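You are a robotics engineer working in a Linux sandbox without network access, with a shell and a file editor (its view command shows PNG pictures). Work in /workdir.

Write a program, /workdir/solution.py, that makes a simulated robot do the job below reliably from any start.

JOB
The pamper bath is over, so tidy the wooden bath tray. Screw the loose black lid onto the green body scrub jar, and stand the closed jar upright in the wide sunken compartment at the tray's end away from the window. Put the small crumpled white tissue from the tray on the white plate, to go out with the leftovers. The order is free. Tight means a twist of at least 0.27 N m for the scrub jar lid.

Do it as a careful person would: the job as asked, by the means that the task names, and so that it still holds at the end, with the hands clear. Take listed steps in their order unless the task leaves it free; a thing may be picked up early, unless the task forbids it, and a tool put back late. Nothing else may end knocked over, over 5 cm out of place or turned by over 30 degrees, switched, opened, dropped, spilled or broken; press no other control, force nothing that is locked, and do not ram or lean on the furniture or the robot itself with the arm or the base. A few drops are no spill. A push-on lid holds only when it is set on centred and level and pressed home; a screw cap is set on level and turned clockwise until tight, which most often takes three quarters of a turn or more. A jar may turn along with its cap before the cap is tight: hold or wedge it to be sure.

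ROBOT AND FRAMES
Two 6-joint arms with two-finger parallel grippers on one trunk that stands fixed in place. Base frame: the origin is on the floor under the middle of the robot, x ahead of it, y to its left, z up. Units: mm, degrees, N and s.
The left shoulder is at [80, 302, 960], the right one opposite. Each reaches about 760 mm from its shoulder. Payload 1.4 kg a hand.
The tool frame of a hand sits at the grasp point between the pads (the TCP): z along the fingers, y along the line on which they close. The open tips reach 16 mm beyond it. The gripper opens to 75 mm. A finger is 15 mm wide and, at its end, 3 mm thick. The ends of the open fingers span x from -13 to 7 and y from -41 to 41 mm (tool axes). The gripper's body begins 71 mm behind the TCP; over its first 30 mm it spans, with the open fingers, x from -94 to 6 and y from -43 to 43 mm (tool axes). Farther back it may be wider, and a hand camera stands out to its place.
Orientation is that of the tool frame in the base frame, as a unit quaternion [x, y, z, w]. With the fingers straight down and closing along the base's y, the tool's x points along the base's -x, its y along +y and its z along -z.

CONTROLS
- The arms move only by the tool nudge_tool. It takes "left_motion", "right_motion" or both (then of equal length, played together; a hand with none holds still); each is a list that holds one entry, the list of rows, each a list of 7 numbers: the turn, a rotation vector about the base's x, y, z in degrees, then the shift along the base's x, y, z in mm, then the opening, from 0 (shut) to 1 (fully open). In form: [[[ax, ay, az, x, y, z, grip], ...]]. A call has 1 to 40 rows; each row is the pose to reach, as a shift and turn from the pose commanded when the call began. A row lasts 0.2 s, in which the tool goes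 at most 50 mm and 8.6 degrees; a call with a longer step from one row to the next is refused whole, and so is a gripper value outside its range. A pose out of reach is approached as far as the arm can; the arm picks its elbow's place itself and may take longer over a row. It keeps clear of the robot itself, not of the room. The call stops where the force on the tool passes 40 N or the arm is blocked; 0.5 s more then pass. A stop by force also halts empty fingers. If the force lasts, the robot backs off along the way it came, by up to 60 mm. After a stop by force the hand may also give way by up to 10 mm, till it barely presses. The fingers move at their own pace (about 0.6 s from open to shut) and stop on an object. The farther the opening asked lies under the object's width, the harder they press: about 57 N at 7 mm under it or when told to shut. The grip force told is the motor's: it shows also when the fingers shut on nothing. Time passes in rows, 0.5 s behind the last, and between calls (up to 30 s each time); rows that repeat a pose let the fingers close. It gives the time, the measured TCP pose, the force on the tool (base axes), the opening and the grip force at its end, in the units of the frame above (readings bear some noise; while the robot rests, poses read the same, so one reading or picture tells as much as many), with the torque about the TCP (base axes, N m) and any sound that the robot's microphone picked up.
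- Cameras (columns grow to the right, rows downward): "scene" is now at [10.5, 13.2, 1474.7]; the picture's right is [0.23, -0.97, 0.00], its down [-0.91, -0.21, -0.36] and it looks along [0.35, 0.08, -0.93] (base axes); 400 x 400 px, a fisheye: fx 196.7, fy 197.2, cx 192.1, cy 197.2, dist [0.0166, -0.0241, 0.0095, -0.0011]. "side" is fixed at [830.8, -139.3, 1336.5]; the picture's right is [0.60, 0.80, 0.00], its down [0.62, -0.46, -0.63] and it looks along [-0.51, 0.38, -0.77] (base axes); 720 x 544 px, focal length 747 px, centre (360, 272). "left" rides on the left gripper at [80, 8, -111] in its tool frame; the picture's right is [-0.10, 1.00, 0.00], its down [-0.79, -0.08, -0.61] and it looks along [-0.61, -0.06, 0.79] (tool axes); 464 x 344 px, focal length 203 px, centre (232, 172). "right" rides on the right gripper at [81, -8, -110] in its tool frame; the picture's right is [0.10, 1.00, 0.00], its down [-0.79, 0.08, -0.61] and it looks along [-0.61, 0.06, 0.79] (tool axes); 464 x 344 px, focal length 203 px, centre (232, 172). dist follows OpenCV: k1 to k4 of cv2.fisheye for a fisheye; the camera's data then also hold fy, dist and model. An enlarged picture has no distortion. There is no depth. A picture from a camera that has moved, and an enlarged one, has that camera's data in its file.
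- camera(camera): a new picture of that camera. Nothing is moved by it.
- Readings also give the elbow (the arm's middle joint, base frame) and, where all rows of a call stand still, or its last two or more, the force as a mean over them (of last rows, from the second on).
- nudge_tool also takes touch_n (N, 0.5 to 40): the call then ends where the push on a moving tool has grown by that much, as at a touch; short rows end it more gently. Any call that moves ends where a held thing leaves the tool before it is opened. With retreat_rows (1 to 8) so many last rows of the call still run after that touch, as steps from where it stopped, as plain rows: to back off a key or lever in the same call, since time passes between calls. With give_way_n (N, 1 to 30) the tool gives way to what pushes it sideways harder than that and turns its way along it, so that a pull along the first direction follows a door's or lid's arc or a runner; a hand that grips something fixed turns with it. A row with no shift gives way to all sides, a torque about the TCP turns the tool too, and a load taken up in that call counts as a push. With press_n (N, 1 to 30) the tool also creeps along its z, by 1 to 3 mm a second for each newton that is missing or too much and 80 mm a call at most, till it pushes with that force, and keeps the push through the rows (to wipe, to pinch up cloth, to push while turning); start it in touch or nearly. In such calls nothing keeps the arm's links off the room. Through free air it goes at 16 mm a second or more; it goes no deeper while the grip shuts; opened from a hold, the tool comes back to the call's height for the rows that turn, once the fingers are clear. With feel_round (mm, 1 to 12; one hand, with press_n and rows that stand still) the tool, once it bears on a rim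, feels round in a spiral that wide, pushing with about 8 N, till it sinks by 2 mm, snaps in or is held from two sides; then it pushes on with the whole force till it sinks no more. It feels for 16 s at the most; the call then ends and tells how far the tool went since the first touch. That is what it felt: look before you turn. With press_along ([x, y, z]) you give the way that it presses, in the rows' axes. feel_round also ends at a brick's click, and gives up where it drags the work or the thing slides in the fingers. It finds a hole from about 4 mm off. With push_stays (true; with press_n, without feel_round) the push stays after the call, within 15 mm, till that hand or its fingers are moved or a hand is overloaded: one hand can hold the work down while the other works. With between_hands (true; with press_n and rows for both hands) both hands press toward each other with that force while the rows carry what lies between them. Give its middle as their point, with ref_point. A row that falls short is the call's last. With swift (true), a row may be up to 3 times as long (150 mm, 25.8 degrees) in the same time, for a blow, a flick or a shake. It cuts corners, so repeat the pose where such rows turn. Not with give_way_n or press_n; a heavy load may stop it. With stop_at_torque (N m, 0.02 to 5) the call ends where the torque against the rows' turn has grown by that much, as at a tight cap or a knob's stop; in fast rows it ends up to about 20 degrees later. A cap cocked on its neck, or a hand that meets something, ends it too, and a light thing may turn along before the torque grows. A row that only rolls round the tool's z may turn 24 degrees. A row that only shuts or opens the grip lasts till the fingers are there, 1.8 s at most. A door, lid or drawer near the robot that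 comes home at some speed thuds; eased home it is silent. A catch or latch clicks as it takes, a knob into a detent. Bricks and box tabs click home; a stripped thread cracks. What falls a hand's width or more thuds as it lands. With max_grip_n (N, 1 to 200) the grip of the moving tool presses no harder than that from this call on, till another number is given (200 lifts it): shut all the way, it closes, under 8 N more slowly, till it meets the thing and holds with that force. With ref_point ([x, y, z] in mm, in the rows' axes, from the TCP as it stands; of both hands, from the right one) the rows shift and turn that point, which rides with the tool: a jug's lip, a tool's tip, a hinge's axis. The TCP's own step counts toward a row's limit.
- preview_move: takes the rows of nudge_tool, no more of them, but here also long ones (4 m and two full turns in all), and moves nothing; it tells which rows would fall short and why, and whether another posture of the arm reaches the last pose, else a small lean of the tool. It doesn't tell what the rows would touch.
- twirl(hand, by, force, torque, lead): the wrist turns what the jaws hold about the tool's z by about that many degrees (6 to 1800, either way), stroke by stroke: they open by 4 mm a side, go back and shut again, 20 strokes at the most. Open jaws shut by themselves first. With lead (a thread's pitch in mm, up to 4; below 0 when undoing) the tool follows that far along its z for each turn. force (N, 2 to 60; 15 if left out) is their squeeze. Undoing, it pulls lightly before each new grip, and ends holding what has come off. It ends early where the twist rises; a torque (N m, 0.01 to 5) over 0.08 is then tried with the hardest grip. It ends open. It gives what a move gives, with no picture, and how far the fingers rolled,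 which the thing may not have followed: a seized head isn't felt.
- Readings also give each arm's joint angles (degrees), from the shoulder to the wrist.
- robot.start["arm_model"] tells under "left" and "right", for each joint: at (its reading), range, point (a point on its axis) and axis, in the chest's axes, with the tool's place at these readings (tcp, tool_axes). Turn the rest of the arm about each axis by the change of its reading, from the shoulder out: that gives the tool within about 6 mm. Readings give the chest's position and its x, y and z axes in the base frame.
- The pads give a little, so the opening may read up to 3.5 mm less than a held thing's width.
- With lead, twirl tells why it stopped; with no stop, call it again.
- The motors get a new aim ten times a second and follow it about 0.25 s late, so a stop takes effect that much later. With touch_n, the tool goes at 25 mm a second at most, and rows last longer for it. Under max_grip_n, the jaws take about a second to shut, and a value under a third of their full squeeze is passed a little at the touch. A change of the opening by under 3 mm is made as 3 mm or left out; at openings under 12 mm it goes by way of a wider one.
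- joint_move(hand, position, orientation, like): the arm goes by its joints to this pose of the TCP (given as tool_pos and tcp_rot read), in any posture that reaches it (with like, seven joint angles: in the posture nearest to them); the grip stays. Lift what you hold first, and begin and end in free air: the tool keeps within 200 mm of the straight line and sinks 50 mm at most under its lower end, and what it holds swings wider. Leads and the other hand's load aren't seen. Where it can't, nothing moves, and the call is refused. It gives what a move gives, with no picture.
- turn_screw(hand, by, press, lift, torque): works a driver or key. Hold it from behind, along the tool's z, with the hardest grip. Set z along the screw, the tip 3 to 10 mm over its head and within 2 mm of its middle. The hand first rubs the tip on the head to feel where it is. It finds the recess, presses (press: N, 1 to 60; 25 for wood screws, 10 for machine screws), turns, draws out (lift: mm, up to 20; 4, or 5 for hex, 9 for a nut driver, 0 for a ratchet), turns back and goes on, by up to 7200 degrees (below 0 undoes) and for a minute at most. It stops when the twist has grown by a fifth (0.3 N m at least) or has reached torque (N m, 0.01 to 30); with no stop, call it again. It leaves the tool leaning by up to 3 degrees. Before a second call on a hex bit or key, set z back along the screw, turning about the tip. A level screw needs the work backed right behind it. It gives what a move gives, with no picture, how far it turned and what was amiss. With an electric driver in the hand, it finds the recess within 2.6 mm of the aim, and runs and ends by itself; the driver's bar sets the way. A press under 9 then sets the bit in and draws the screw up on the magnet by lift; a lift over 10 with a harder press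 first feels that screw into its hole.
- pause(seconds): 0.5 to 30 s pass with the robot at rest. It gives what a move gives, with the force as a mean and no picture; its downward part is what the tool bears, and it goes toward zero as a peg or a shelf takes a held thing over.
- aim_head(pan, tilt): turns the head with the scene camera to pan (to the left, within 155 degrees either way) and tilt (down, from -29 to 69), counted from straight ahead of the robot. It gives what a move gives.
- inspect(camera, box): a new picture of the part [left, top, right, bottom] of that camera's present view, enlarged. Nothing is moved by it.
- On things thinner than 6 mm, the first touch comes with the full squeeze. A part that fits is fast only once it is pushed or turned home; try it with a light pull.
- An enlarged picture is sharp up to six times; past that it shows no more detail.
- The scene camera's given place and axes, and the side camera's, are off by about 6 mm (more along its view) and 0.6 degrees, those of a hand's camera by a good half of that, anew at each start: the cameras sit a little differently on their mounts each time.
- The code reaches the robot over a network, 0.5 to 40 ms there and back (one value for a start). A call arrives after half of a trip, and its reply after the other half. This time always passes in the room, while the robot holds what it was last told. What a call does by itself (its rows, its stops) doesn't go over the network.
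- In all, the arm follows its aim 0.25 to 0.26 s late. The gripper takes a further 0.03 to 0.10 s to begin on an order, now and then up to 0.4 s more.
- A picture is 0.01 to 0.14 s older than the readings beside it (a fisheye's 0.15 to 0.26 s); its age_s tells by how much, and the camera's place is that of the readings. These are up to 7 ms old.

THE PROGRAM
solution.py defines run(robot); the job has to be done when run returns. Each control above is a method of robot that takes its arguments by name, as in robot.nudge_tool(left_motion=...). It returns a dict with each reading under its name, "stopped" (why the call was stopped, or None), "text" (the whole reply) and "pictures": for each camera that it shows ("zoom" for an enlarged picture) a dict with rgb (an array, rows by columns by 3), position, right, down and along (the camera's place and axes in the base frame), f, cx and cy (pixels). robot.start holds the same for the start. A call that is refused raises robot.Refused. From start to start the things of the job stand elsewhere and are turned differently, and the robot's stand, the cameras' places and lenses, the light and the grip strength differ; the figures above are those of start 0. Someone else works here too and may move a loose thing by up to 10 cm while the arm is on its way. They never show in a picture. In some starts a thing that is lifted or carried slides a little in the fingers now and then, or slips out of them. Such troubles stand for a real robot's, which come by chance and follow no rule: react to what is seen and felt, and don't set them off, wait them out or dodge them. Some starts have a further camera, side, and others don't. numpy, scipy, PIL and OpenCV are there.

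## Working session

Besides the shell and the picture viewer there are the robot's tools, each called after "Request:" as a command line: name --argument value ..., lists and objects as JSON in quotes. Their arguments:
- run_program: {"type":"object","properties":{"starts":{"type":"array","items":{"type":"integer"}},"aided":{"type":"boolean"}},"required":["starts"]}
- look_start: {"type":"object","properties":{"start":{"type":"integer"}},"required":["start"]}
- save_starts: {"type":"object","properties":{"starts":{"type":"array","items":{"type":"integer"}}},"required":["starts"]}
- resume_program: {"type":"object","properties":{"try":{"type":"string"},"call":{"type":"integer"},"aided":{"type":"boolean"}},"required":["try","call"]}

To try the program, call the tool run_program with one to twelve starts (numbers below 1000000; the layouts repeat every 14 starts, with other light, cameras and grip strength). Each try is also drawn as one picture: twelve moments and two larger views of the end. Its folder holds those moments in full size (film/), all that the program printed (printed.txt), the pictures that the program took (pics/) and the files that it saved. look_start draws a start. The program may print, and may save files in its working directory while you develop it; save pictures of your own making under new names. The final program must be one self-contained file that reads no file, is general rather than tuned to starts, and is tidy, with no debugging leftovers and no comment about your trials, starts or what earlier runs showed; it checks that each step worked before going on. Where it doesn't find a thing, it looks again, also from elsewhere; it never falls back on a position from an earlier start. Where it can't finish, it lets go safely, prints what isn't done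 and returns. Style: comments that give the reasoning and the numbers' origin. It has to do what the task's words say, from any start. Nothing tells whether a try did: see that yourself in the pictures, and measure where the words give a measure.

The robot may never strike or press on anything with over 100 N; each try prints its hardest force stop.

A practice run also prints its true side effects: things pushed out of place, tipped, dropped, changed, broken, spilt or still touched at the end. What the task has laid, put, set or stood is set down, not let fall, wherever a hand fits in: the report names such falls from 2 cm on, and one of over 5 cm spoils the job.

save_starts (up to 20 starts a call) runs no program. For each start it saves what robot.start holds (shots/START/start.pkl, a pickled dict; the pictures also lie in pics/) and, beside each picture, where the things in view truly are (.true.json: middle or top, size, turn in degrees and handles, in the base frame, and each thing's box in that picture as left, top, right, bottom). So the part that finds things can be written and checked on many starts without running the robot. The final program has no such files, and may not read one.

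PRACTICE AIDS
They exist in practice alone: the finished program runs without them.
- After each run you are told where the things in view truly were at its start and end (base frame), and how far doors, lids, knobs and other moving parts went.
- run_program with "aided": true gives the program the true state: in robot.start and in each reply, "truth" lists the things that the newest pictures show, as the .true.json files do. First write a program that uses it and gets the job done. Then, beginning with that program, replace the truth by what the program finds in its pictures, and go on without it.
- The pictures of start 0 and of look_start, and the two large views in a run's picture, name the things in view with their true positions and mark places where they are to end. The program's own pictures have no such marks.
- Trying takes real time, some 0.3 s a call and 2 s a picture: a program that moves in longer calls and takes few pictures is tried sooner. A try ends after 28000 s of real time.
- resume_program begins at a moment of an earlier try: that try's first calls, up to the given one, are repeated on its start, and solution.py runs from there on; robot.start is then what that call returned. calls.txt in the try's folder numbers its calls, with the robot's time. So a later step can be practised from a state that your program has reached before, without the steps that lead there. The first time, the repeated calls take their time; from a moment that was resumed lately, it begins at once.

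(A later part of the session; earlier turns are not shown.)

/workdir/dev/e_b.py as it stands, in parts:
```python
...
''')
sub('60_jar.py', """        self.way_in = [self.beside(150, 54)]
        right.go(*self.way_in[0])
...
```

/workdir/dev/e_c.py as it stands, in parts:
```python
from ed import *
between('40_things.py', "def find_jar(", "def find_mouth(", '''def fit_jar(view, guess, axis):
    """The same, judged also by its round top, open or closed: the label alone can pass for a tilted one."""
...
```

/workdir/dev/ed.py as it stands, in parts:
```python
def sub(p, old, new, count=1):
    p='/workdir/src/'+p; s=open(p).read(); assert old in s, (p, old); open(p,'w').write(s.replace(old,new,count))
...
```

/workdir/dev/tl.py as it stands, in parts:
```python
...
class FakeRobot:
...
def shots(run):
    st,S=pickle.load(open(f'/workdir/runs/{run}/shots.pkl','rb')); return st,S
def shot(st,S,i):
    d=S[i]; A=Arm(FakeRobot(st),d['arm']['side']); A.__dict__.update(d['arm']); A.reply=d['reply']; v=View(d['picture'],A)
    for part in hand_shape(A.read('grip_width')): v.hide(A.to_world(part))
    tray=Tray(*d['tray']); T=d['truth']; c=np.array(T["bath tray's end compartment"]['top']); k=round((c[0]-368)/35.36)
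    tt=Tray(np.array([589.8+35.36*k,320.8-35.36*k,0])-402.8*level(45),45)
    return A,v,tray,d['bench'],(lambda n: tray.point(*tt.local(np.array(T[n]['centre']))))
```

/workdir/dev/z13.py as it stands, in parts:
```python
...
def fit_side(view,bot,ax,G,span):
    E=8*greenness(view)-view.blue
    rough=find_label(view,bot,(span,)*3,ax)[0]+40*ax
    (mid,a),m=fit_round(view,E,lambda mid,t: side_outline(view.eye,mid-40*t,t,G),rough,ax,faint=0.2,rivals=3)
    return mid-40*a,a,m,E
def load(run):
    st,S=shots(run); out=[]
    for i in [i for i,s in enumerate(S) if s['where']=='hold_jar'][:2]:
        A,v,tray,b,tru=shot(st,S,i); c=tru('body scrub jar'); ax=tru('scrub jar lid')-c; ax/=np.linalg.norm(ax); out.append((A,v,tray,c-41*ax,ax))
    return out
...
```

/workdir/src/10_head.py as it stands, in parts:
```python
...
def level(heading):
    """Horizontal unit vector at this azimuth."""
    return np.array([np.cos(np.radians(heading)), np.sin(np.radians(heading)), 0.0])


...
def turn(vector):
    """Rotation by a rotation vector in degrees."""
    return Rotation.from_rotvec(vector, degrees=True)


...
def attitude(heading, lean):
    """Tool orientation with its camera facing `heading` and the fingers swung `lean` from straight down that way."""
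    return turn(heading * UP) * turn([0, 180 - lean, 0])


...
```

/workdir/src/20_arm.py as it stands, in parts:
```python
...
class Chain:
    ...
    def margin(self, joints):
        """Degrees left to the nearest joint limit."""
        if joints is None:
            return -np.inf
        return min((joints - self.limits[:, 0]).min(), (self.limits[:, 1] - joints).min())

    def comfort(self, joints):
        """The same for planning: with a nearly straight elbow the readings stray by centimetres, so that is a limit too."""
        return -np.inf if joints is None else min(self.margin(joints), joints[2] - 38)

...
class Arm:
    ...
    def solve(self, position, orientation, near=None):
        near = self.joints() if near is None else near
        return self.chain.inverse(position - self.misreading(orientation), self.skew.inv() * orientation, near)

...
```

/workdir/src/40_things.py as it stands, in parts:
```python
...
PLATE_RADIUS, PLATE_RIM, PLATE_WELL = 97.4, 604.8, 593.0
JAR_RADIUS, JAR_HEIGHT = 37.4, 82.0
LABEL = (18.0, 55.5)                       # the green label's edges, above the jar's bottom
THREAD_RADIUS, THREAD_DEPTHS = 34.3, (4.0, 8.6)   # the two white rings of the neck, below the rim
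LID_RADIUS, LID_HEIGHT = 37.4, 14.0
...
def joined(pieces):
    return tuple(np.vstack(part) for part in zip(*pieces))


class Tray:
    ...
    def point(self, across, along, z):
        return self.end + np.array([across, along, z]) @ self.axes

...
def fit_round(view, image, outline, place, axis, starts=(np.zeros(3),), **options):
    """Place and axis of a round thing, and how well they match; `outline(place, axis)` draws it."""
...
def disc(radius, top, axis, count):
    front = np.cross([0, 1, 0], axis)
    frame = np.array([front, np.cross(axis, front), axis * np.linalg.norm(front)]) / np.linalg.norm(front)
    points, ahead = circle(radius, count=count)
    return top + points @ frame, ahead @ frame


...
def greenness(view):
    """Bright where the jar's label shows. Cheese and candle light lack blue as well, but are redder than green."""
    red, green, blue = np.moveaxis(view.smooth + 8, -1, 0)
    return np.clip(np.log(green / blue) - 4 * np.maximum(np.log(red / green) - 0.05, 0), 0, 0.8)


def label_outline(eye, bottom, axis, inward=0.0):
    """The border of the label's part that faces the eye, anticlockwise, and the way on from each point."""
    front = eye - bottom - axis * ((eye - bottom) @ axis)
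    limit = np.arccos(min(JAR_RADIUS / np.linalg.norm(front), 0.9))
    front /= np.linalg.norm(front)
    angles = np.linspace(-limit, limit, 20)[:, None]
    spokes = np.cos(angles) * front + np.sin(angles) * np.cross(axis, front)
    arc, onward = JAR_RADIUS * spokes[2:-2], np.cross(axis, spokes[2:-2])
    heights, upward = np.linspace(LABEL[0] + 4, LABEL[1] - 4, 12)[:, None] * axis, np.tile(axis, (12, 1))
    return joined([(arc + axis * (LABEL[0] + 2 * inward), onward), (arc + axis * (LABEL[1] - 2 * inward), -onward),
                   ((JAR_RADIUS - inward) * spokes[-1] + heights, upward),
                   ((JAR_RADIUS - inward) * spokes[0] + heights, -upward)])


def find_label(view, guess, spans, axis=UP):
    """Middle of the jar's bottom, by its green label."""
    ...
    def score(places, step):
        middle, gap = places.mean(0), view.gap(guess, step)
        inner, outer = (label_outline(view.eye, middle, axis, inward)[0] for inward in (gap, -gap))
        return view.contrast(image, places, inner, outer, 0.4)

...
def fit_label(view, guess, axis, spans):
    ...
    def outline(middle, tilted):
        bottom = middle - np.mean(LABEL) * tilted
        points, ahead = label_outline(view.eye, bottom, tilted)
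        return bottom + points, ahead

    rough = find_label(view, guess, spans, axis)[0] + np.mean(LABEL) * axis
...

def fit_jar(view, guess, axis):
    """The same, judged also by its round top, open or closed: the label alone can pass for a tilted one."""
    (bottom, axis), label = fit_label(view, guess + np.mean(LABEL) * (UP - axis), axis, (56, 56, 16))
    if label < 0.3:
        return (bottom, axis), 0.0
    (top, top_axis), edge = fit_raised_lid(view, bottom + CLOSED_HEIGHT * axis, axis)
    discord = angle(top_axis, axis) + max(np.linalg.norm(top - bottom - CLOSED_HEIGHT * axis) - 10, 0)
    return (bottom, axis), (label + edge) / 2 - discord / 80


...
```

```bash
cd /workdir && cat src/60*
```

```text
# ---------------------------------------------------------------- the jar

NECK_GRIP = 3.0        # TCP over the rim: the pads then lie on the neck and miss the wider body
LID_GRIP = 5.0         # TCP over the lid's top: the tips end 2 mm above its lower edge
JAR_WEIGHT = 3.0
CLOSED_HEIGHT = 85.0
HOVER = 715.0          # the fingertips then pass 15 mm above the jar, however it stands
HOOK_TIP, HOOK_DEPTH = 20.0, 6.5     # the lid's tilt while it is hooked on, and its low edge's depth under the rim
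HOLD_HEADING = 68.0    # from here the right hand passes between the robot's shoulder and the tray's corner
HOLD_TILT, HOLD_LEAN = 20.0, 67.0    # together nearly square, so that the left hand can turn above the right
CARRY_HEIGHT = 610.0   # of the upright jar's bottom: it clears the bars, and the lid by 8 mm
HOLD_HEIGHT = 618.0    # of the tilted jar's bottom: it clears the bars by 10 mm
# The driving arm reads the lid's 0.27 N m plus its own friction, the holding arm reads it less its friction.
TIGHT_DRIVING, TIGHT_HOLDING, TWIST_LIMIT = 0.6, 0.35, 0.85


class JarJob:
    """The lid is as wide as the open hand, and the light jar spins along well before the lid is tight.

    So the jar goes into the compartment first, which makes room to slide the hand onto the lid. The lid is started
    there, lifted with the jar, and tightened in the air while the right hand holds the jar from the side.
    """

    name = "closing the scrub jar and standing it in the end compartment"

    def __init__(self, bench):
        self.bench, self.left, self.right = bench, bench.left, bench.right
        self.jar_axis = self.lid_axis = UP
        self.capped = self.tight = False
        self.with_jar = False       # the left hand has the jar, not just the lid
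        self.top_in_hand = None     # middle of the lid's top, or where that would be on the open jar, in tool axes
        self.axis_in_hand = None
        self.way_in = []            # poses through which the right hand has come up to the jar

    def work(self):
        """Look at the jar, do what it needs next, stand it in the compartment and look again."""
        self.bench.overlook(10, 190)
        for _ in range(4):
            self.see_jar()
            if self.tight and self.in_slot():
                return
            if self.capped or self.in_slot():
                self.close_jar()
            else:
                self.take_jar()
            self.stand_jar()
        raise Trouble("the jar does not stand upright in the compartment")

    def close_jar(self):
        if self.capped:
            self.take_lid_on_jar()
        else:
            self.take_lid()
            self.put_lid()
        if self.in_slot() and not self.tight:
            self.start_thread()
        self.lift_jar()
        for _ in range(3):
            if not self.tight:
                self.swing_jar(HOLD_HEADING - 15, HOLD_TILT)
                self.hold_jar()
                self.tight = self.screw()
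                self.let_go_of_jar()
        if not self.tight:
            raise Trouble("the lid does not get tight")

    def put_aside(self):
        """After a mishap: the jar goes into the compartment, a loose lid back on the tray."""
        left, right = self.left, self.right
        if right.grip and not left.grip:
            right.set_down()
        if self.way_in:
            self.let_go_of_jar()
        if left.grip and self.with_jar:
            self.stand_jar()
        elif left.grip:
            self.lay_lid_down()

    @property
    def across(self):
        """Heading across the tray, which is nearly straight away from the left shoulder."""
        return self.bench.tray.heading - 90

    @property
    def slot(self):
        return self.bench.tray.point(0, SLOT, FLOOR)

    @property
    def rim(self):
        return self.bench.jar + JAR_HEIGHT * self.jar_axis

    def in_slot(self):
        """Upright on the compartment's floor, with room for the fingers to either side."""
        across, along, z = self.bench.tray.local(self.bench.jar)
        return angle(self.jar_axis) < 8 and abs(across) < 45 and abs(along - SLOT) < 18 and z < (FLOOR + DECK) / 2

    def jar_body(self):
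        return self.bench.jar + tilting(UP, self.jar_axis).apply(drum(JAR_RADIUS + 3, 0, CLOSED_HEIGHT))

    def held(self):
        """Top and axis of what the left hand holds."""
        return self.left.to_world(self.top_in_hand), self.left.orientation.apply(self.axis_in_hand)

    def note_held(self, top, axis):
        self.top_in_hand = self.left.to_tool(top) * [1, 0, 1]   # the fingers centre it
        self.axis_in_hand = self.left.orientation.inv().apply(axis)

    def held_body(self, height):
        top, axis = self.held()
        return top + tilting(UP, axis).apply(drum(LID_RADIUS + 5, -height - 2, 2))

    def upright(self, heading):
        """The hand's orientation at this heading in which what it holds is upright."""
        return tilting(attitude(heading, 0).apply(self.axis_in_hand), UP) * attitude(heading, 0)

    def resting(self, place, axis, heights, slack):
        """A thing that looks about upright at a known height is so, and the rest is the hand's own error."""
        height = min(heights, key=lambda z: abs(z - place[2]))
        if angle(axis) > slack or abs(height - place[2]) > 9:
            return place, axis
        self.left.correct(np.zeros(3), (height - place[2]) * UP)
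        return at_height(place, height), UP

    def approach(self, grip, axis, leans, posts):
        """Orientation and way forward that bring the hand onto a round thing, as square to the tray as may be."""
        bench, cloud, tilt, best = self.bench, hand_cloud(75), tilting(UP, axis), (-np.inf,)
        for lean in leans:
            for swing in (0, 15, -15, 30, -30, 45, -45, 60, -60, 75, -75, 90, -90):
                frame, ahead = tilt * attitude(self.across + swing, lean), tilt.apply(level(self.across + swing))
                if min(bench.reach(self.left, grip + way, frame) for way in (8 * ahead, 45 * UP)) > 4:
                    room = min(bench.clearance(grip + way * ahead + frame.apply(cloud), bench.posts() + posts)
                               for way in (-28, -12, 4))
                    if room > 7:
                        return frame, ahead
                    best = max(best, (room, frame, ahead), key=lambda choice: choice[0])
        if best[0] < 0:
            raise Trouble("the hand has no room to take hold")
        return best[1:]

    def see_jar(self):
        """Find from above where and how the jar stands, and whether the lid is on it."""
        bench, left = self.bench, self.left
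        guesses = [bench.jar, self.slot, bench.tray.point(-45, 200, DECK), bench.tray.point(45, 200, DECK)]
        for bench.jar in (guess for guess in guesses if guess is not None):
            above = at_height(bench.jar, HOVER) - 10 * level(self.across)
            bench.travel(left, above, self.approach(above, UP, (16, 22, 28), [])[0], height=HOVER, speed=18)
            self.jar_axis = UP
            bench.register(left, [self.jar_body()])
            view = bench.look(left, JAR_VIEW)
            (bottom, axis), match = find_jar(view, bench.jar)
            if match > 0.35:
                bench.jar, self.jar_axis = bottom, axis if angle(axis) > 8 else UP
                self.capped = not self.see_mouth(view, 10)
                self.tight &= self.capped
                if not self.capped or self.see_cap(view):
                    return
        bench.jar = None
        raise Trouble("the jar is not in sight")

    def see_mouth(self, view, span):
        rim = sure(find_mouth(view, self.rim, self.jar_axis, (span, span, 8)), 0.45)
        if rim is not None:
            self.bench.jar, self.jar_axis = self.resting(rim - JAR_HEIGHT * self.jar_axis, self.jar_axis, (DECK, FLOOR), 8)
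        return rim is not None

    def see_cap(self, view):
        (top, _), match = fit_raised_lid(view, self.bench.jar + (CLOSED_HEIGHT + 3) * self.jar_axis, self.jar_axis)
        self.bench.lid, self.lid_axis = top, self.jar_axis
        return match > 0.3

    def see_lid(self, box, span, enough=0.55):
        pose = sure(fit_lying_lid(self.bench.look(self.left, box), self.bench.lid, span), enough)
        if pose is not None:
            self.bench.lid, self.lid_axis = self.resting(*pose, (DECK + LID_HEIGHT,), 5)
        return pose is not None

    def see_held_lid(self):
        """Take note if the lid has slid in the fingers by more than the picture errs."""
        top, axis = self.held()
        pose = sure(fit_raised_lid(self.bench.look(self.left, GRIP_VIEW), top, axis), 0.5)
        if pose is not None and (np.linalg.norm(pose[0] - top) > 3 or angle(pose[1], axis) > 3):
            self.note_held(*pose)

    def see_held_jar(self):
        """The same for the jar, which also shows that it hangs from the lid at all."""
        bottom, axis = self.hanging()
        pose = sure(fit_label(self.bench.look(self.left, CLOSE_UP), bottom, axis, (16, 16, 12)), 0.4)
        if pose is None:
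            self.with_jar, self.left.load = not self.capped, 0.0
            raise Trouble("the jar does not hang in the hand")
        if np.linalg.norm(pose[0] - bottom) > 6 or angle(pose[1], axis) > 5:
            self.note_held(pose[0] + CLOSED_HEIGHT * pose[1], pose[1])

    def take_jar(self):
        """Lift the open jar by its neck."""
        bench, left = self.bench, self.left
        frame = self.approach(self.rim + NECK_GRIP * self.jar_axis, self.jar_axis, (16, 22, 28, 8), [])[0]
        left.go(self.rim + 45 * self.jar_axis, frame, speed=15)
        left.settle(self.rim + 24 * self.jar_axis, frame, within=3, speed=10, tries=2)
        if not self.see_mouth(bench.look(left, CLOSE_UP), 16):
            raise Trouble("the jar is not where it was")
        grip = self.rim + NECK_GRIP * self.jar_axis
        left.settle(grip + 19 * self.jar_axis, frame, within=1.2)
        left.settle(grip, frame, within=2.0, speed=5, tries=2)
        left.grasp(62, 71, "jar's neck")
        self.note_held(bench.jar + CLOSED_HEIGHT * self.jar_axis, self.jar_axis)
        self.lift_jar()

    def take_lid(self):
        """Come down behind the lid and slide on: the lid then finds its own way between the fingers."""
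        bench, left = self.bench, self.left
        jar = [(bench.jar, JAR_RADIUS, FLOOR, FLOOR + JAR_HEIGHT)]
        for bench.lid in bench.sightings(bench.lid, bench.spot_lid, ((0, 190), (-30, 260))):
            frame, ahead = self.approach(bench.lid + LID_GRIP * UP, UP, (22, 26, 30, 16), jar)
            bench.travel(left, bench.lid - 28 * ahead + 70 * UP, frame, height=700)
            bench.register(left, [self.jar_body()])
            if self.see_lid(CLOSE_UP, 30):
                break
        else:
            raise Trouble("the lid is not in sight")
        frame, ahead = self.approach(bench.lid + LID_GRIP * self.lid_axis, self.lid_axis, (22, 26, 30, 16), jar)
        left.settle(bench.lid - 28 * ahead + 26 * self.lid_axis, frame, speed=6, tries=3)
        if not self.see_lid(CLOSE_UP, 12):
            raise Trouble("the lid is not where it was")
        grip = bench.lid + LID_GRIP * self.lid_axis
        left.settle(grip - 28 * ahead, frame, speed=6, tries=3)
        left.go(grip + 2 * ahead, frame, speed=4, touching=True)
        self.with_jar = False
        left.grasp(70, 74.6, "lid")
        self.see_lid(GRIP_VIEW, 16, 0.25)   # sliding on pushes it along a little
        self.note_held(bench.lid, self.lid_axis)
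        left.go(left.position + 30 * UP, frame, speed=8)

    def take_lid_on_jar(self):
        """Sliding on would tip the jar, so the fingertips first centre it from just behind its widest place."""
        bench, left = self.bench, self.left
        frame, ahead = self.approach(bench.lid + LID_GRIP * self.lid_axis, self.lid_axis, (22, 26, 30, 16), [])
        left.go(bench.lid - 28 * ahead + 45 * self.lid_axis, frame, speed=12)
        left.settle(bench.lid - 28 * ahead + 26 * self.lid_axis, frame, speed=6, tries=3)
        if not self.see_cap(bench.look(left, CLOSE_UP)):
            raise Trouble("the jar is not where it was")
        grip = bench.lid + LID_GRIP * self.lid_axis
        left.settle(grip - 28 * ahead, frame, speed=6, tries=3)
        self.with_jar = True
        for way in (-15, 0):
            left.release()
            left.go(grip + way * ahead, frame, speed=3, touching=True)
            left.grasp(66, 74.6, "lid")
            grip += left.orientation.apply(left.to_tool(grip) * [0, -1, 0])
        self.note_held(bench.lid, self.lid_axis)
        self.see_held_lid()

    def lay_lid_down(self):
        """Put the lid on the free stretch between compartment and plate, to be taken anew."""
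        bench, left = self.bench, self.left
        frame = self.upright(self.across)
        top = bench.tray.point(10, 195, DECK + LID_HEIGHT + 12)
        bench.travel(left, top - frame.apply(self.top_in_hand), frame, height=700, speed=15)
        left.set_down()
        self.leave_lid()

    def leave_lid(self):
        """Back and up at once: the gap to the round lid opens either way."""
        self.left.release()
        self.left.go(self.left.position - 14 * level(self.left.heading) + 20 * UP, speed=3)

    def hooked(self, edge, tip):
        """The hand's pose that has the lid tipped up by `tip`, its rear lower inner edge at `edge`."""
        aside = level(self.across + 90)
        frame = turn(-tip * aside) * self.upright(self.across)
        axis = frame.apply(self.axis_in_hand)
        top = edge + THREAD_RADIUS * np.cross(aside, axis) + LID_HEIGHT * axis
        return top - frame.apply(self.top_in_hand), frame

    def put_lid(self):
        """Hook the tilted lid behind the neck, draw it forward and close it like a hinge.

        The lid fits within a millimetre, which the arm cannot hit; this way its skirt centres the jar instead.
        """
        bench, left = self.bench, self.left
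        ahead = level(self.across)
        for _ in range(3):
            bench.travel(left, *self.hooked(self.rim + 20 * UP + 6 * ahead, 0), height=690, speed=15)
            self.see_held_lid()
            view = bench.register(left, [self.jar_body(), self.held_body(LID_HEIGHT)])
            view.hide(self.held_body(LID_HEIGHT))
            if not self.see_mouth(view, 20):
                raise Trouble("the jar is not where it was")
            edge = self.rim - THREAD_RADIUS * ahead - HOOK_DEPTH * UP
            left.settle(*self.hooked(edge - 14 * ahead + 17 * UP, HOOK_TIP), within=2, tries=3)
            left.settle(*self.hooked(edge - 14 * ahead, HOOK_TIP), speed=4, within=1.5, tries=2)
            left.go(*self.hooked(edge + 8 * ahead, HOOK_TIP), speed=2, touching=True)
            left.follow([self.hooked(edge + (8 + 3 * s) * ahead, HOOK_TIP * (1 - s)) for s in eased(12)], touching=True)
            left.go(left.position - 2 * UP - 2 * ahead, speed=1.5, push=3.0)
            self.see_held_lid()
            # On the rim the lid stands its full height above it; over the neck it sinks by 8 mm.
            if self.held()[0][2] < self.rim[2] + LID_HEIGHT - 4:
                self.capped = self.with_jar = True
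                return
            left.go(left.position + 20 * UP, speed=4)
        raise Trouble("the lid does not sink onto the neck")

    def start_thread(self):
        """Wind the wrist back, then screw as far as it goes; pressing down keeps the jar from turning along."""
        left, pivot = self.left, self.held()[0]
        left.sweep(pivot, UP, left.sweep_room(pivot, UP, 1), push=3.0)
        left.sweep(pivot, UP, -left.sweep_room(pivot, UP, -1), push=12.0)
        left.go(left.position, touching=True)

    def hanging(self):
        """Bottom and axis of the jar as it hangs in the hand."""
        top, axis = self.held()
        return top - CLOSED_HEIGHT * axis, axis

    def carrying(self, bottom, heading, tilt):
        """The hand's pose that holds the jar there, its top tilted away from the right hand."""
        frame = turn(tilt * level(HOLD_HEADING + 90)) * self.upright(heading)
        return bottom + frame.apply(CLOSED_HEIGHT * self.axis_in_hand - self.top_in_hand), frame

    def lift_jar(self):
        left, (bottom, axis) = self.left, self.hanging()
        self.with_jar, left.load = True, JAR_WEIGHT
        left.go(left.position + (CARRY_HEIGHT - bottom[2] + JAR_RADIUS * np.hypot(*axis[:2])) * UP, speed=6)
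        self.see_held_jar()

    def swing_jar(self, heading, tilt):
        """Bring the hanging jar above the compartment, turned and tilted."""
        left = self.left
        if abs(heading - left.heading) > 20:
            left.sweep(*self.hanging(), heading - left.heading)
        place = at_height(self.slot, HOLD_HEIGHT if tilt else CARRY_HEIGHT)
        left.settle(*self.carrying(place, heading, tilt), within=3, speed=10, tries=2)
        self.bench.register(left, [self.held_body(CLOSED_HEIGHT)])
        self.see_held_jar()

    def beside(self, distance, rise):
        """The right hand's pose that far from the hanging jar's axis, leaning as far as its wrist allows."""
        bottom, axis = self.hanging()
        position = bottom + 20 * axis - distance * level(HOLD_HEADING) + rise * UP
        for lean in np.arange(HOLD_LEAN, 30, -1):
            if self.bench.reach(self.right, position, attitude(HOLD_HEADING, lean)) > 3:
                break
        return position, attitude(HOLD_HEADING, lean)

    def hold_jar(self):
        """Steer the right hand onto the hanging jar by its label."""
        right, (bottom, axis) = self.right, self.hanging()
        self.way_in = [self.beside(125, 45)]
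        right.glide(*self.way_in[0])   # a straight way would fold the forearm against the robot's shoulder
        for distance, rise, span in ((115, 10, 36), (65, 12, 12)):
            self.way_in.append(self.beside(distance, rise))
            right.settle(*self.way_in[-1], within=2.5, speed=12, tries=3)
            pose = sure(fit_label(self.bench.look(right, SIDE_VIEW), bottom, axis, (span,) * 3), 0.3)
            if pose is None:
                raise Trouble("the right hand does not see the jar")
            swing = 0.7 * np.degrees(np.cross(pose[1], axis))
            right.correct(swing, bottom - right.position - turn(swing).apply(pose[0] - right.position))
        right.settle(*self.beside(42, 10), within=1.5, tries=3)
        # The fingertips stop just short of the jar's widest place, which would only barely pass between them.
        right.go(*self.beside(19, 7), speed=4)
        right.grasp(66, 74, "jar")

    def screw(self):
        """Turn the lid step by step until both arms feel it tight; False if the wrist runs out first."""
        left, right = self.left, self.right
        pivot, axis = self.hanging()
        arm, frame, room = left.position - pivot, left.orientation, left.sweep_room(pivot, axis, -1)
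        driving = 0.0
        for _ in range(50):
            done = -(left.orientation * frame.inv()).as_rotvec(degrees=True) @ axis % 360
            # The wrist is a spring: aiming a set angle past the lid bounds the twist that it can exert.
            aim = (done + 20) % 360 - 20 + driving / STIFFNESS[-1] + (9 if driving < 0.25 else 3)
            if aim > room:
                return False
            swing = turn(-aim * axis)
            left.go(pivot + swing.apply(arm), swing * frame, touching=True)
            driving, holding = left.twist(pivot, axis), -right.twist(pivot, axis)
            if driving > TIGHT_DRIVING and holding > (TIGHT_HOLDING if driving < TWIST_LIMIT else 0.27):
                return True
            if driving > TWIST_LIMIT:
                break
        raise Trouble("something other than the thread holds the lid back")

    def let_go_of_jar(self):
        """Unwind the left wrist first, or the jar would snap round as the right hand opens."""
        self.left.go(self.left.position, touching=True)
        self.right.open()
        while self.way_in:
            self.right.go(*self.way_in[-1], speed=6 if len(self.way_in) > 2 else 20, slack=20)
            self.way_in.pop()

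    def stand_jar(self):
        """Lower the jar between the compartment's walls until the floor bears it."""
        bench, left = self.bench, self.left
        self.swing_jar(self.across, 0)
        standing, frame = self.carrying(self.slot, self.across, 0)
        left.settle(standing + 30 * UP, frame, within=2.5)
        left.go(standing + 4 * UP, frame, speed=5)
        left.go(standing - UP, frame, speed=2, push=JAR_WEIGHT + 1.5)
        # The walls are 23 mm high, so a jar that has caught on one stays well above the floor.
        if left.position[2] > standing[2] + 12:
            left.go(standing + 40 * UP, frame, speed=5)
            raise Trouble("the jar does not sink to the compartment's floor")
        bench.jar = at_height(self.hanging()[0], FLOOR)
        if self.capped:
            self.leave_lid()
        else:
            left.release()
            left.go(left.position + 30 * UP, speed=8)
```

```bash
cd /workdir && cat dev/z13.py dev/dbg.py dev/r1.py dev/tl.py build dev/ed.py
```

```text
from tl import *
from multiprocessing import Pool
def side_outline(eye,bottom,axis,G):
    rb,hb,hl,hlid,ht=G
    front=eye-bottom-axis*((eye-bottom)@axis); limit=np.arccos(JAR_RADIUS/np.linalg.norm(front)); front/=np.linalg.norm(front)
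    a=np.linspace(-limit,limit,20)[:,None]; sp=np.cos(a)*front+np.sin(a)*np.cross(axis,front)
    arc,on=JAR_RADIUS*sp[2:-2],np.cross(axis,sp[2:-2]); hs,up=np.linspace(22,52,12)[:,None]*axis,np.tile(axis,(12,1))
    d,da=disc(rb,hb*axis,axis,40)
    P,Ah=joined([(arc+hl*axis,on),(JAR_RADIUS*sp[-1]+hs,up),(JAR_RADIUS*sp[0]+hs,-up),(d,-da),(arc+hlid*axis,on)])
    return bottom+P,Ah
def fit_side(view,bot,ax,G,span):
    E=8*greenness(view)-view.blue
    rough=find_label(view,bot,(span,)*3,ax)[0]+40*ax
    (mid,a),m=fit_round(view,E,lambda mid,t: side_outline(view.eye,mid-40*t,t,G),rough,ax,faint=0.2,rivals=3)
    return mid-40*a,a,m,E
def load(run):
    st,S=shots(run); out=[]
    for i in [i for i,s in enumerate(S) if s['where']=='hold_jar'][:2]:
        A,v,tray,b,tru=shot(st,S,i); c=tru('body scrub jar'); ax=tru('scrub jar lid')-c; ax/=np.linalg.norm(ax); out.append((A,v,tray,c-41*ax,ax))
    return out
def one(args):
    run,G=args; R=[]
    for A,v,tray,bot,ax in load(run):
        fb,fa,m,E=fit_side(v,bot,ax,G,30); P,Ah=side_outline(v.eye,fb,fa,G); f,l,s=v.edges(E,P,Ah,5,False); r=((f-v.project(P))*l).sum(1)*np.linalg.norm(P-v.eye,axis=1)/v.f
        sw=np.degrees(np.cross(fa,ax)); total=(turn(sw)*A.skew).as_rotvec(degrees=True)
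        R.append(np.r_[total@level(158),total@level(68),m*100,[np.nanmedian(r[s_]) for s_ in (slice(0,16),slice(16,40),slice(40,80),slice(80,96))],tray.axes@(fb-bot)])
    return R
if __name__=='__main__':
    runs=[f'042_start{s}' for s in (10,12,13,14,15,16,17,18,19,20,21)]
    for G in eval(sys.argv[1]):
        with Pool(4) as p: R=np.array(p.map(one,[(r,G) for r in runs]))
        print(G,'pitch roll match | label sides bottom lid | dev'); print(np.median(R,0)); print(R.std(0))
    if len(sys.argv)>2:
        print(R.reshape(len(R),-1)[:,[0,10,1,11,2,12]]); ims=[]
        for run in ('042_start20','042_start13'):
            for A,v,tray,bot,ax in load(run):
                fb,fa,m,E=fit_side(v,bot,ax,G,30); im=big(v,3,0.42); dots(im,v,side_outline(v.eye,fb,fa,G)[0],(0,0,255),3); ims.append(im[240:1020,380:1060])
        grid(ims,2)


# ================= development only =================
import os, pickle, sys, traceback
np.set_printoptions(precision=1, suppress=True, linewidth=200)
def stack(): return [f.name for f in traceback.extract_stack()[:-2] if f.name not in ('<lambda>', 'drive', 'run', '<module>', '_run_module_as_main', '_run_code', 'main', 'tried', 'attempt', '_run', 'run_path')]
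class Spy:
    def __init__(s, robot, inject):
        s.r, s.start, s.Refused, s.n, s.truth, s.inject = robot, robot.start, robot.Refused, 0, {}, list(inject)
        s.note(robot.start)
    def note(s, rep):
        for t in rep.get('truth') or []: s.truth[t['name']] = t
    def slip(s, kw, who):
        """dev injection: (names in the stack, how many such calls to pass, share of the rows, opening)"""
        if not s.inject or 'left_motion' not in kw: return None
        names, skip, share, mode = s.inject[0]
        if not all(n in who for n in names): return None
        if skip: s.inject[0] = (names, skip - 1, share, mode); return None
        s.inject.pop(0); rows = kw['left_motion'][0]; k = max(1, int(len(rows) * share))
        print('   INJECT', names, share, mode)
        s.r.nudge_tool(left_motion=[rows[:k]]); s.r.nudge_tool(left_motion=[[[0] * 6 + [1.0]] * 2]); s.n += 2
        if mode == 'up': s.r.nudge_tool(left_motion=[[[0, 0, 0, 0, 0, z, 1.0] for z in (3, 8, 14, 20, 25)]]); s.n += 1
        rep = s.r.nudge_tool(left_motion=[[[0] * 6 + [0.0]] * 2]); rep['stopped'] = 'injected: the held thing left the tool'
        return rep
    def __getattr__(s, name):
        if name.startswith('__'): raise AttributeError(name)
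        f = getattr(s.r, name)
        def call(**kw):
            who = stack()[-8:]
            rep = s.slip(kw, who) or f(**kw); s.n += 1; s.note(rep); s.last = rep
            if 'left_tool_pos' in rep: TRACE.append(dict(n=s.n, name=name, who=who, kw={k: v for k, v in kw.items() if 'motion' not in k}, truth={t['name']: t for t in rep.get('truth') or []}, tool=BENCH and (BENCH.left.skew, BENCH.left.offset), **{k: v for k, v in rep.items() if k not in ('pictures', 'truth')}))
            if rep.get('stopped'): print('   STOP', s.n, '>'.join(who), rep['stopped'][:90])
            for line in rep['text'].split('\n'):
                if any(w in line.lower() for w in ('sound', 'heard', 'thud', 'click', 'crack', 'slid', 'slip')): print('   TEXT', s.n, line[:200])
            return rep
        return call
SPY = None; BENCH = None; SHOTS = []; TRACE = []
def true_tray():
    c = np.array(SPY.truth["bath tray's end compartment"]['top']); k = round((c[0] - 368) / 35.36)
    return Tray(np.array([589.8 + 35.36 * k, 320.8 - 35.36 * k, 0]) - 402.8 * level(45), 45)
def tru(name):
    t = SPY.truth.get(name)
    return 'n/a' if not t or "bath tray's end compartment" not in SPY.truth else f"{true_tray().local(np.array(t['centre']))} t{t['tilt']}"
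def loc(p): return None if p is None or BENCH.tray is None else BENCH.tray.local(p)
def armtxt(A): return f"{A.side[0].upper()} {loc(A.position)} h{A.heading:.0f} w{A.read('grip_width'):.1f}"
_init = Bench.__init__
def init(self, robot):
    global BENCH
    _init(self, robot); BENCH = self
Bench.__init__ = init
_look = Bench.seen
def seen(self, arm, picture):
    v = _look(self, arm, picture)
    if not SHOTS or SHOTS[-1]['picture'] is not picture:
        who = [w for w in stack() if w not in ('look', 'register', 'close_up', 'work', 'close_jar')]
        SHOTS.append(dict(picture=picture, n=SPY.n, where=who[-1], who=who))
        print(f"  [{len(SHOTS)-1}] c{SPY.n} {'>'.join(who[-2:])}", armtxt(arm), *(('| tis', tru('crumpled tissue'), 'plate', tru('snack plate')) if {'take', 'put'} & set(who) else ('| jar', tru('body scrub jar'), 'lid', tru('scrub jar lid'))))
    SHOTS[-1].update(arm={k: x for k, x in arm.__dict__.items() if k not in ('robot', 'reply', 'chain')}, reply={k: x for k, x in arm.reply.items() if k != 'pictures'}, truth=dict(SPY.truth), bench={k: x for k, x in self.__dict__.items() if k in ('plate', 'jar', 'lid', 'tissue', 'glass')}, tray=(self.tray.end, self.tray.heading))
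    return v
Bench.seen = seen
_cor = Arm.correct
def correct(self, r, s):
    _cor(self, r, s)
    if np.any(r): print('     corr', r, s, f"m{sys._getframe(1).f_locals.get('match', 0):.2f}")
Arm.correct = correct
def wrapfind(name):
    f = globals()[name]
    def g(*a, **k):
        r = f(*a, **k); caller = sys._getframe(1).f_code.co_name
        if BENCH.tray is not None and not caller.startswith(('find_', 'fit_')):
            if not isinstance(r, tuple): print('     ' + name, f'{r:.2f}')
            elif not isinstance(r[0], tuple): print('     ' + name, loc(r[0]), f'{r[1]:.2f}')
            elif caller.startswith(('see_held', 'hold_jar')): print('     ' + name, 'dev', BENCH.tray.axes @ (r[0][0] - a[1]), (BENCH.tray.axes @ (r[0][1] - a[2]) * 57)[:2], f'{r[1]:.2f}')
            else: print('     ' + name, loc(r[0][0]), (BENCH.tray.axes @ r[0][1] * 57)[:2], f'{r[1]:.2f}')
        return r
    globals()[name] = g
for _n in 'find_mouth fit_lying_lid fit_raised_lid find_tissue find_wrapper fit_label find_jar tissue_on_plate find_plate find_lid find_label'.split(): wrapfind(_n)
_tw = Arm.twist
def twist(self, p, a):
    r = _tw(self, p, a)
    print(f'{r:.2f}', end=' ' if self.side == 'left' else f' h{BENCH.left.heading:.0f} | ')
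    return r
Arm.twist = twist
_run = run
def drive(robot, inject=()):
    global SPY
    SPY = Spy(robot, inject)
    try: _run(SPY)
    except Exception: print('CRASH', traceback.format_exc()[-900:])
    print('END call', SPY.n, 't', SPY.last.get('time_s'))
    pickle.dump((SPY.start, SHOTS), open('shots.pkl', 'wb')); pickle.dump(TRACE, open('trace.pkl', 'wb'))
    print(' ' * 2500)
def run(robot):
    print(os.getcwd())
    drive(robot)
# offline harness: loads src into one namespace
import glob,pickle,time,sys
for f in sorted(glob.glob('/workdir/src/*.py')): exec(compile(open(f).read(),f,'exec'))
np.set_printoptions(precision=1,suppress=True,linewidth=170)
STARTS=(5,22,7,0,34,11); S2=np.sqrt(.5)
class FakeRobot:
    def __init__(s,st): s.start=st
def loadlog(s,run='024'):
    st,log=pickle.load(open(f'/workdir/runs/{run}_start{s}/log.pkl','rb'))
    T={t['name']:t for t in st['truth']}
    k=round((T["bath tray's end compartment"]['top'][0]-368)/35.36)
    c=np.array([589.8+35.36*k,320.8-35.36*k,0])
    return st,log,T,c
def show(view,g=0.5): return np.ascontiguousarray((255*(view.rgb/255)**g).astype(np.uint8)[...,::-1])
def dots(im,view,P,col=(0,255,0),sc=1):
    for u,v in view.project(np.asarray(P,float).reshape(-1,3)):
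        u=(u+.5)*sc-.5; v=(v+.5)*sc-.5
        if 0<=u<im.shape[1]-1 and 0<=v<im.shape[0]-1:
            if sc>1: cv2.circle(im,(int(round(u)),int(round(v))),1,col,-1)
            else: im[int(round(v)),int(round(u))]=col
def big(view,sc=2,g=0.5): return cv2.resize(show(view,g),None,fx=sc,fy=sc,interpolation=cv2.INTER_CUBIC)
def grid(ims,cols,f='/workdir/v.png'):
    ims=list(ims)
    while len(ims)%cols: ims.append(np.zeros_like(ims[0]))
    cv2.imwrite(f,np.vstack([np.hstack(ims[i:i+cols]) for i in range(0,len(ims),cols)]))
def shots(run):
    st,S=pickle.load(open(f'/workdir/runs/{run}/shots.pkl','rb')); return st,S
def shot(st,S,i):
    d=S[i]; A=Arm(FakeRobot(st),d['arm']['side']); A.__dict__.update(d['arm']); A.reply=d['reply']; v=View(d['picture'],A)
    for part in hand_shape(A.read('grip_width')): v.hide(A.to_world(part))
    tray=Tray(*d['tray']); T=d['truth']; c=np.array(T["bath tray's end compartment"]['top']); k=round((c[0]-368)/35.36)
    tt=Tray(np.array([589.8+35.36*k,320.8-35.36*k,0])-402.8*level(45),45)
    return A,v,tray,d['bench'],(lambda n: tray.point(*tt.local(np.array(T[n]['centre']))))
#!/bin/bash
# ./build -> final program; ./build rN -> development run with dev/dbg.py + dev/rN.py
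cd /workdir
if [ -z "$1" ]; then cat src/*.py > solution.py; else cat src/*.py dev/dbg.py dev/$1.py > solution.py; fi
python3 -m py_compile solution.py && wc -l solution.py
def sub(p, old, new, count=1):
    p='/workdir/src/'+p; s=open(p).read(); assert old in s, (p, old); open(p,'w').write(s.replace(old,new,count))
def between(p, a, b, new):
    p='/workdir/src/'+p; s=open(p).read(); i=s.index(a); j=s.index(b,i) if b else len(s); open(p,'w').write(s[:i]+new+s[j:])
```

```bash
cd /workdir && cat dev/x_lime.py dev/z10.py dev/z3.py; ls runs | tail -30; sed -n 1,200p runs/042_start20/printed.txt | cut -c1-200 | grep -n -A14 "hold_jar" | head -50
```

```text
import numpy as np
from scipy.spatial.transform import Rotation as Ro
def lime(rep):
    T={t['name']:t for t in rep.get('truth') or []}
    return [(n,T[n]['centre'],T[n]['tilt']) for n in ('lime slice','body scrub jar','bath tray','wine glass') if n in T]
def run(robot):
    print(lime(robot.start))
    for i in range(12):
        rep=robot.nudge_tool(left_motion=[[[0,0,0,0,0,0,0]]*8]); print(rep['time_s'],lime(rep))
from tl import *
for run in sys.argv[1:]:
    st,S=shots(run); T=pickle.load(open(f'/workdir/runs/{run}/trace.pkl','rb'))
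    i=[i for i,s in enumerate(S) if s['where']=='hold_jar'][1]
    A,v,tray,b,tru=shot(st,S,i)
    # refine the right pose with the rails as seen in the hold pictures is not possible; use the label corrections
    line=[l for l in open(f'/workdir/runs/{run}/printed.txt') if 'corr' in l and 'm0.00' in l][1]
    import re; x=np.array(re.findall(r'-?\d+\.\d*',line.split('m0')[0]),float); A.correct(x[:3],x[3:6])
    t=[t for t in T if 'screw' in t['who']][3]; A.reply=t
    P=A.to_world(hand_cloud(72)); L=tray.local(P); C=hand_cloud(72)
    bar=np.hypot((np.abs(L[:,1]-7)-7).clip(0),(L[:,2]-END_BAR).clip(0)); j=bar.argmin()
    lean=angle(-A.orientation.apply([0,0,1])); roll=np.degrees(np.arcsin(A.orientation.apply([0,1,0])[2]))
    print(run,'tcp',tray.local(A.position),f'lean {lean:.0f} roll {roll:.0f} h{A.heading:.0f} skew',A.skew.as_rotvec(degrees=True),f'bar gap {bar[j]:.0f} at',C[j],'lowest',L[L[:,2].argmin()],'jar',tray.local(np.array(t['truth']['body scrub jar']['centre'])))
from tl import *
for d in sorted(sum((glob.glob(f'/workdir/runs/{r}_start*') for r in sys.argv[1:]),[])):
    try: T=pickle.load(open(f'{d}/trace.pkl','rb'))
    except Exception: continue
    last=None; out=[]
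    for t in T:
        L=t['truth'].get('lime slice'); 
        if not L: continue
        cur=np.r_[L['centre'],L['tilt']]
        if last is not None and np.abs(cur-last).max()>0.5: out.append(f"{t['n']}:{[w for w in t['who'] if w not in('send','follow','go','settle')][-1]}:{np.abs(cur-last)[:3].max():.0f}/{cur[3]-last[3]:.0f}")
        last=cur
    print(d.split('/')[-1],*out)
039_start5
039_start6
039_start7
039_start8
039_start9
040_start100921
040_start1012
040_start2113
040_start3214
040_start4315
040_start5416
040_start6517
040_start70618
040_start80719
040_start90820
041_start10
041_start4315
042_start10
042_start12
042_start13
042_start14
042_start15
042_start16
042_start17
042_start18
042_start19
042_start20
042_start21
042_start23
043_start20
46:  [19] c70 hold_jar R [ 46.4  -5.  642.1] h68 w75.0 | jar [ -0.3 108.2 652. ] t20 lid [ -6.  119.5 687. ] t21
47-     fit_label dev [-8.8 -0.9  5.9] [ 6.4 -4. ] 0.68
48-     corr [-5.3 -1.   0.9] [ 8.  -3.6  3.3] m0.00
49:  [20] c72 hold_jar R [ 28.1  43.3 643.8] h68 w75.0 | jar [ -0.3 108.2 652. ] t20 lid [ -6.  119.5 687. ] t20
50-     fit_label dev [-9.3 15.3 11.1] [ 2.3 -7.9] 0.62
51-     corr [-5.3  2.8 -0.4] [ -3.7 -15.1  -3.3] m0.00
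52-0.19 -0.09 h47 | 0.14 -0.06 h38 | 0.18 -0.08 h29 | 0.16 -0.09 h20 | 0.11 -0.01 h10 | 0.13 -0.05 h2 | 0.12 -0.01 h-7 | 0.14 -0.07 h-16 | 0.18 -0.05 h-26 | 0.24 -0.06 h-34 | 0.28 -0.18 h-43 | 0.42 -0.28
53-Trouble: the right arm does not reach [433. -14. 645.].
54-Trouble: the right arm does not reach [433. -14. 645.].
55-     find_plate [ 22.7 363.5 604.8] 0.93
56-     find_label [ -8.2  94.5 588. ] 0.47
57-     find_label [ -3.1 100.3 570. ] 0.49
58-     find_lid [ 21. 265. 602.] 0.34
59-     find_tissue [-79.1 490.7 604. ] 0.86
60-  [21] c115 overlook L [ 12.8 191.  775. ] h-45 w75.0 | jar [ -2.4  97.6 611. ] t0 lid [ -2.4  97.6 648. ] t0
61-     corr [-0.8 -1.4 -0.1] [10.8 -0.9 14.5] m0.96
62-  [22] c117 see_jar L [-15.8  97.6 713.3] h-45 w75.0 | jar [ -2.4  97.6 611. ] t0 lid [ -2.4  97.6 648. ] t0
63-     corr [0.9 2.9 0. ] [-14.4   0.  -12.2] m0.99
```

```bash
cd /workdir/dev && cat > /tmp/e.py <<'EOF'
from ed import *
sub('40_things.py','''    """The border of the label's part that faces the eye, anticlockwise, and the way on from each point."""''','''    """The border of the label's part that faces the eye, anticlockwise: its lower and upper edge and its two sides."""''')
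sub('40_things.py','''    return joined([(arc + axis * (LABEL[0] + 2 * inward), onward), (arc + axis * (LABEL[1] - 2 * inward), -onward),
                   ((JAR_RADIUS - inward) * spokes[-1] + heights, upward),
                   ((JAR_RADIUS - inward) * spokes[0] + heights, -upward)])''','''    return [(arc + axis * (LABEL[0] + 2 * inward), onward), (arc + axis * (LABEL[1] - 2 * inward), -onward),
            ((JAR_RADIUS - inward) * spokes[-1] + heights, upward),
            ((JAR_RADIUS - inward) * spokes[0] + heights, -upward)]''')
sub('40_things.py','''(label_outline(view.eye, middle, axis, inward)[0] for''','''(joined(label_outline(view.eye, middle, axis, inward))[0] for''')
sub('40_things.py','''points, ahead = label_outline(view.eye, bottom, tilted)
        return bottom + points, ahead
''','''points, ahead = joined(label_outline(view.eye, bottom, tilted))
        return bottom + points, ahead
''')
sub('40_things.py','''def fit_jar(view, guess, axis):''','''def fit_hanging_jar(view, guess, axis, spans):
    """The same from below, where the label tells little of the tilt; the jar's dark bottom and its lid tell more."""
    def outline(middle, tilted):
        bottom = middle - np.mean(LABEL) * tilted
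        (arc, onward), _, *sides = label_outline(view.eye, bottom, tilted)
        base, round_base = disc(BASE_RADIUS, 2 * tilted, tilted, 40)
        lid = arc + (CLOSED_HEIGHT - LID_HEIGHT + 1 - LABEL[0]) * tilted
        points, ahead = joined([(arc, onward), *sides, (base, -round_base), (lid, onward)])
        return bottom + points, ahead

    # In this mixture label, lid and bottom are all lighter than the bare jar between them.
    image = 8 * greenness(view) - view.blue
    rough = find_label(view, guess, spans, axis)[0] + np.mean(LABEL) * axis
    (middle, axis), match = fit_round(view, image, outline, rough, axis, faint=0.2, rivals=3)
    return (middle - np.mean(LABEL) * axis, axis), match


def fit_jar(view, guess, axis):''')
sub('40_things.py','''JAR_RADIUS, JAR_HEIGHT = 37.4, 82.0
''','''JAR_RADIUS, BASE_RADIUS = 37.4, 35.0       # its body, and the flat of its bottom
JAR_HEIGHT, CLOSED_HEIGHT = 82.0, 85.0
''')
sub('60_jar.py','CLOSED_HEIGHT = 85.0\n','')
EOF
python3 /tmp/e.py; sed -i "s/if k not in ('robot', 'reply', 'chain')/if k not in ('robot', 'reply', 'chain', 'other')/; s/fit_label find_jar/fit_label fit_hanging_jar find_jar/" dbg.py; python3 - <<'EOF'
from tl import *
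import z13
for run in ('042_start20','042_start13','042_start18'):
    for A,v,tray,bot,ax in z13.load(run):
        (fb,fa),m=fit_hanging_jar(v,bot,ax,(30,)*3); fb2,fa2,m2,E=z13.fit_side(v,bot,ax,(35,2,18,72,0),30)
        print(run,tray.axes@(fb-bot),np.degrees(np.cross(fa,ax)),round(m,2),'|',tray.axes@(fb2-bot),np.degrees(np.cross(fa2,ax)),round(m2,2))
EOF
```

```text
Traceback (most recent call last):
  File "/tmp/e.py", line 1, in <module>
    from ed import *
ModuleNotFoundError: No module named 'ed'
Traceback (most recent call last):
  File "<stdin>", line 5, in <module>
NameError: name 'fit_hanging_jar' is not defined
```

```bash
cd /workdir/dev && PYTHONPATH=. python3 /tmp/e.py; python3 - <<'EOF'
from tl import *
import z13
for run in ('042_start20','042_start13','042_start18'):
    for A,v,tray,bot,ax in z13.load(run):
        (fb,fa),m=fit_hanging_jar(v,bot,ax,(30,)*3); fb2,fa2,m2,E=z13.fit_side(v,bot,ax,(35,2,18,72,0),30)
        print(run,tray.axes@(fb-bot),np.degrees(np.cross(fa,ax)),round(m,2),'|',tray.axes@(fb2-bot),np.degrees(np.cross(fa2,ax)),round(m2,2))
EOF
```

```text
042_start20 [-8.2 -2.3  4.8] [-5.6 -1.1  1. ] 0.59 | [-8.2 -2.2  4.8] [-5.6 -1.1  1. ] 0.6
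042_start20 [-2.2  1.7  4.5] [-1.  -0.5  0.3] 0.49 | [-2.1  1.6  4.5] [-0.9 -0.4  0.3] 0.48
042_start13 [-19.3  23.3  22.6] [-8.   3.3  0.3] 0.6 | [-19.3  23.3  22.6] [-8.   3.3  0.3] 0.61
042_start13 [ 0.6 -6.1  7.9] [-2.3  0.3  0.3] 0.53 | [ 0.7 -6.3  7.8] [-2.3  0.2  0.3] 0.5
042_start18 [-7.7 12.  -3.2] [-5.4 -0.5  0.9] 0.62 | [-7.7 12.  -3.2] [-5.4 -0.5  0.9] 0.64
042_start18 [-0.4 -1.2  7.9] [-1.1  0.2  0.1] 0.48 | [-0.4 -1.4  7.8] [-1.2  0.2  0.1] 0.49
```

```bash
cd /workdir/dev && cat > z14.py <<'EOF'
from tl import *
for run in ('042_start13','042_start12','042_start10','042_start20','042_start18'):
    st,S=shots(run); i=[i for i,s in enumerate(S) if s['where']=='hold_jar'][0]
    A,v,tray,b,tru=shot(st,S,i); A.skew,A.offset=Rotation.identity(),np.zeros(3)
    L=Arm(FakeRobot(st),'left')
    print(run,tray.end)
    for along,(dist,rise) in [(88,(125,45)),(88,(115,10)),(74,(112,45)),(74,(105,10)),(74,(65,12)),(74,(19,7)),(88,(19,7))]:
        ax=turn(20*level(158)).apply(UP); p=tray.point(0,along,618)+20*ax-dist*level(68)+rise*UP
        for lean in np.arange(67,30,-1):
            q=A.solve(p,attitude(68,lean),A.chain.at)
            if A.chain.comfort(q)>3: break
        print('  ',along,dist,rise,'lean',lean,q,round(A.chain.margin(q),1))
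print(A.chain.limits)
EOF
python3 z14.py
```

```text
042_start13 [297.9  33.4   0. ]
   88 125 45 lean 62 [ 38.9  61.7 142.8 -83.3  64.6 -14.6] 4.7
   88 115 10 lean 61 [ 40.1  69.5 135.9 -83.3  65.9 -14.4] 4.7
   74 112 45 lean 62 [ 40.   62.  143.3 -84.3  65.5 -14. ] 3.7
   74 105 10 lean 61 [ 40.9  69.9 136.9 -84.8  66.5 -13.9] 3.2
   74 65 12 lean 65 [ 43.6  71.7 129.7 -84.4  68.1 -10.8] 3.6
   74 19 7 lean 67 [ 46.6  74.1 119.5 -79.1  70.4  -8.7] 8.9
   88 19 7 lean 67 [ 46.5  74.2 116.3 -76.   70.3  -8.8] 12.0
042_start12 [335.9 -15.    0. ]
   88 125 45 lean 66 [ 25.   64.2 141.5 -84.4  51.4 -20.8] 3.6
   88 115 10 lean 65 [ 26.6  72.  134.7 -84.8  53.2 -20.4] 3.2
   74 112 45 lean 65 [ 26.1  63.5 142.3 -83.7  52.8 -20.8] 4.3
   74 105 10 lean 64 [ 27.4  71.4 136.  -84.6  54.2 -20.6] 3.4
   74 65 12 lean 67 [ 31.6  72.8 129.5 -84.5  56.9 -16. ] 3.5
   74 19 7 lean 67 [ 36.3  73.6 120.4 -77.5  61.  -13.6] 10.5
   88 19 7 lean 67 [ 36.6  73.7 117.2 -74.5  61.4 -13.4] 13.5
042_start10 [370.9 -24.9   0. ]
   88 125 45 lean 67 [ 20.2  63.5 135.5 -76.6  47.  -23.3] 11.4
   88 115 10 lean 67 [ 21.6  72.1 128.9 -79.3  48.1 -22.3] 8.7
   74 112 45 lean 67 [ 20.9  63.7 136.3 -78.   47.6 -22.8] 10.0
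   74 105 10 lean 67 [ 21.9  72.3 130.1 -80.9  48.4 -22.1] 7.1
   74 65 12 lean 67 [ 26.9  71.8 124.1 -76.5  52.8 -18.8] 11.5
   74 19 7 lean 67 [ 31.7  73.5 115.  -70.7  57.  -16. ] 17.3
   88 19 7 lean 67 [ 32.2  73.9 111.6 -67.9  57.4 -15.7] 20.1
042_start20 [381.4 -28.2   0. ]
   88 125 45 lean 67 [ 18.9  63.1 133.6 -73.7  45.9 -24.3] 14.3
   88 115 10 lean 67 [ 20.3  71.6 127.1 -76.4  47.1 -23.3] 11.6
   74 112 45 lean 67 [ 19.6  63.2 134.5 -75.1  46.5 -23.8] 12.9
   74 105 10 lean 67 [ 20.5  71.8 128.4 -78.   47.3 -23.1] 10.0
   74 65 12 lean 67 [ 25.6  71.6 122.4 -74.1  51.6 -19.6] 13.9
   74 19 7 lean 67 [ 30.4  73.6 113.2 -68.6  55.9 -16.7] 19.4
   88 19 7 lean 67 [ 31.   74.  109.8 -65.8  56.3 -16.4] 22.2
042_start18 [337.8  -3.2   0. ]
   88 125 45 lean 66 [ 27.1  64.2 140.1 -83.8  53.3 -19.4] 4.2
   88 115 10 lean 65 [ 28.7  71.8 133.3 -84.   55.  -19.1] 4.0
   74 112 45 lean 65 [ 28.3  63.4 140.8 -83.   54.6 -19.4] 5.0
   74 105 10 lean 64 [ 29.4  71.2 134.5 -83.8  55.9 -19.3] 4.2
   74 65 12 lean 67 [ 33.4  72.7 127.9 -83.3  58.5 -15.1] 4.7
   74 19 7 lean 67 [ 37.7  73.7 118.4 -76.   62.4 -12.8] 12.0
   88 19 7 lean 67 [ 38.   73.9 115.2 -73.   62.6 -12.7] 15.0
[[-148.  173.]
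 [ -88.  118.]
 [   2.  175.]
 [ -88.   88.]
 [   2.  178.]
 [-118.  118.]]
```

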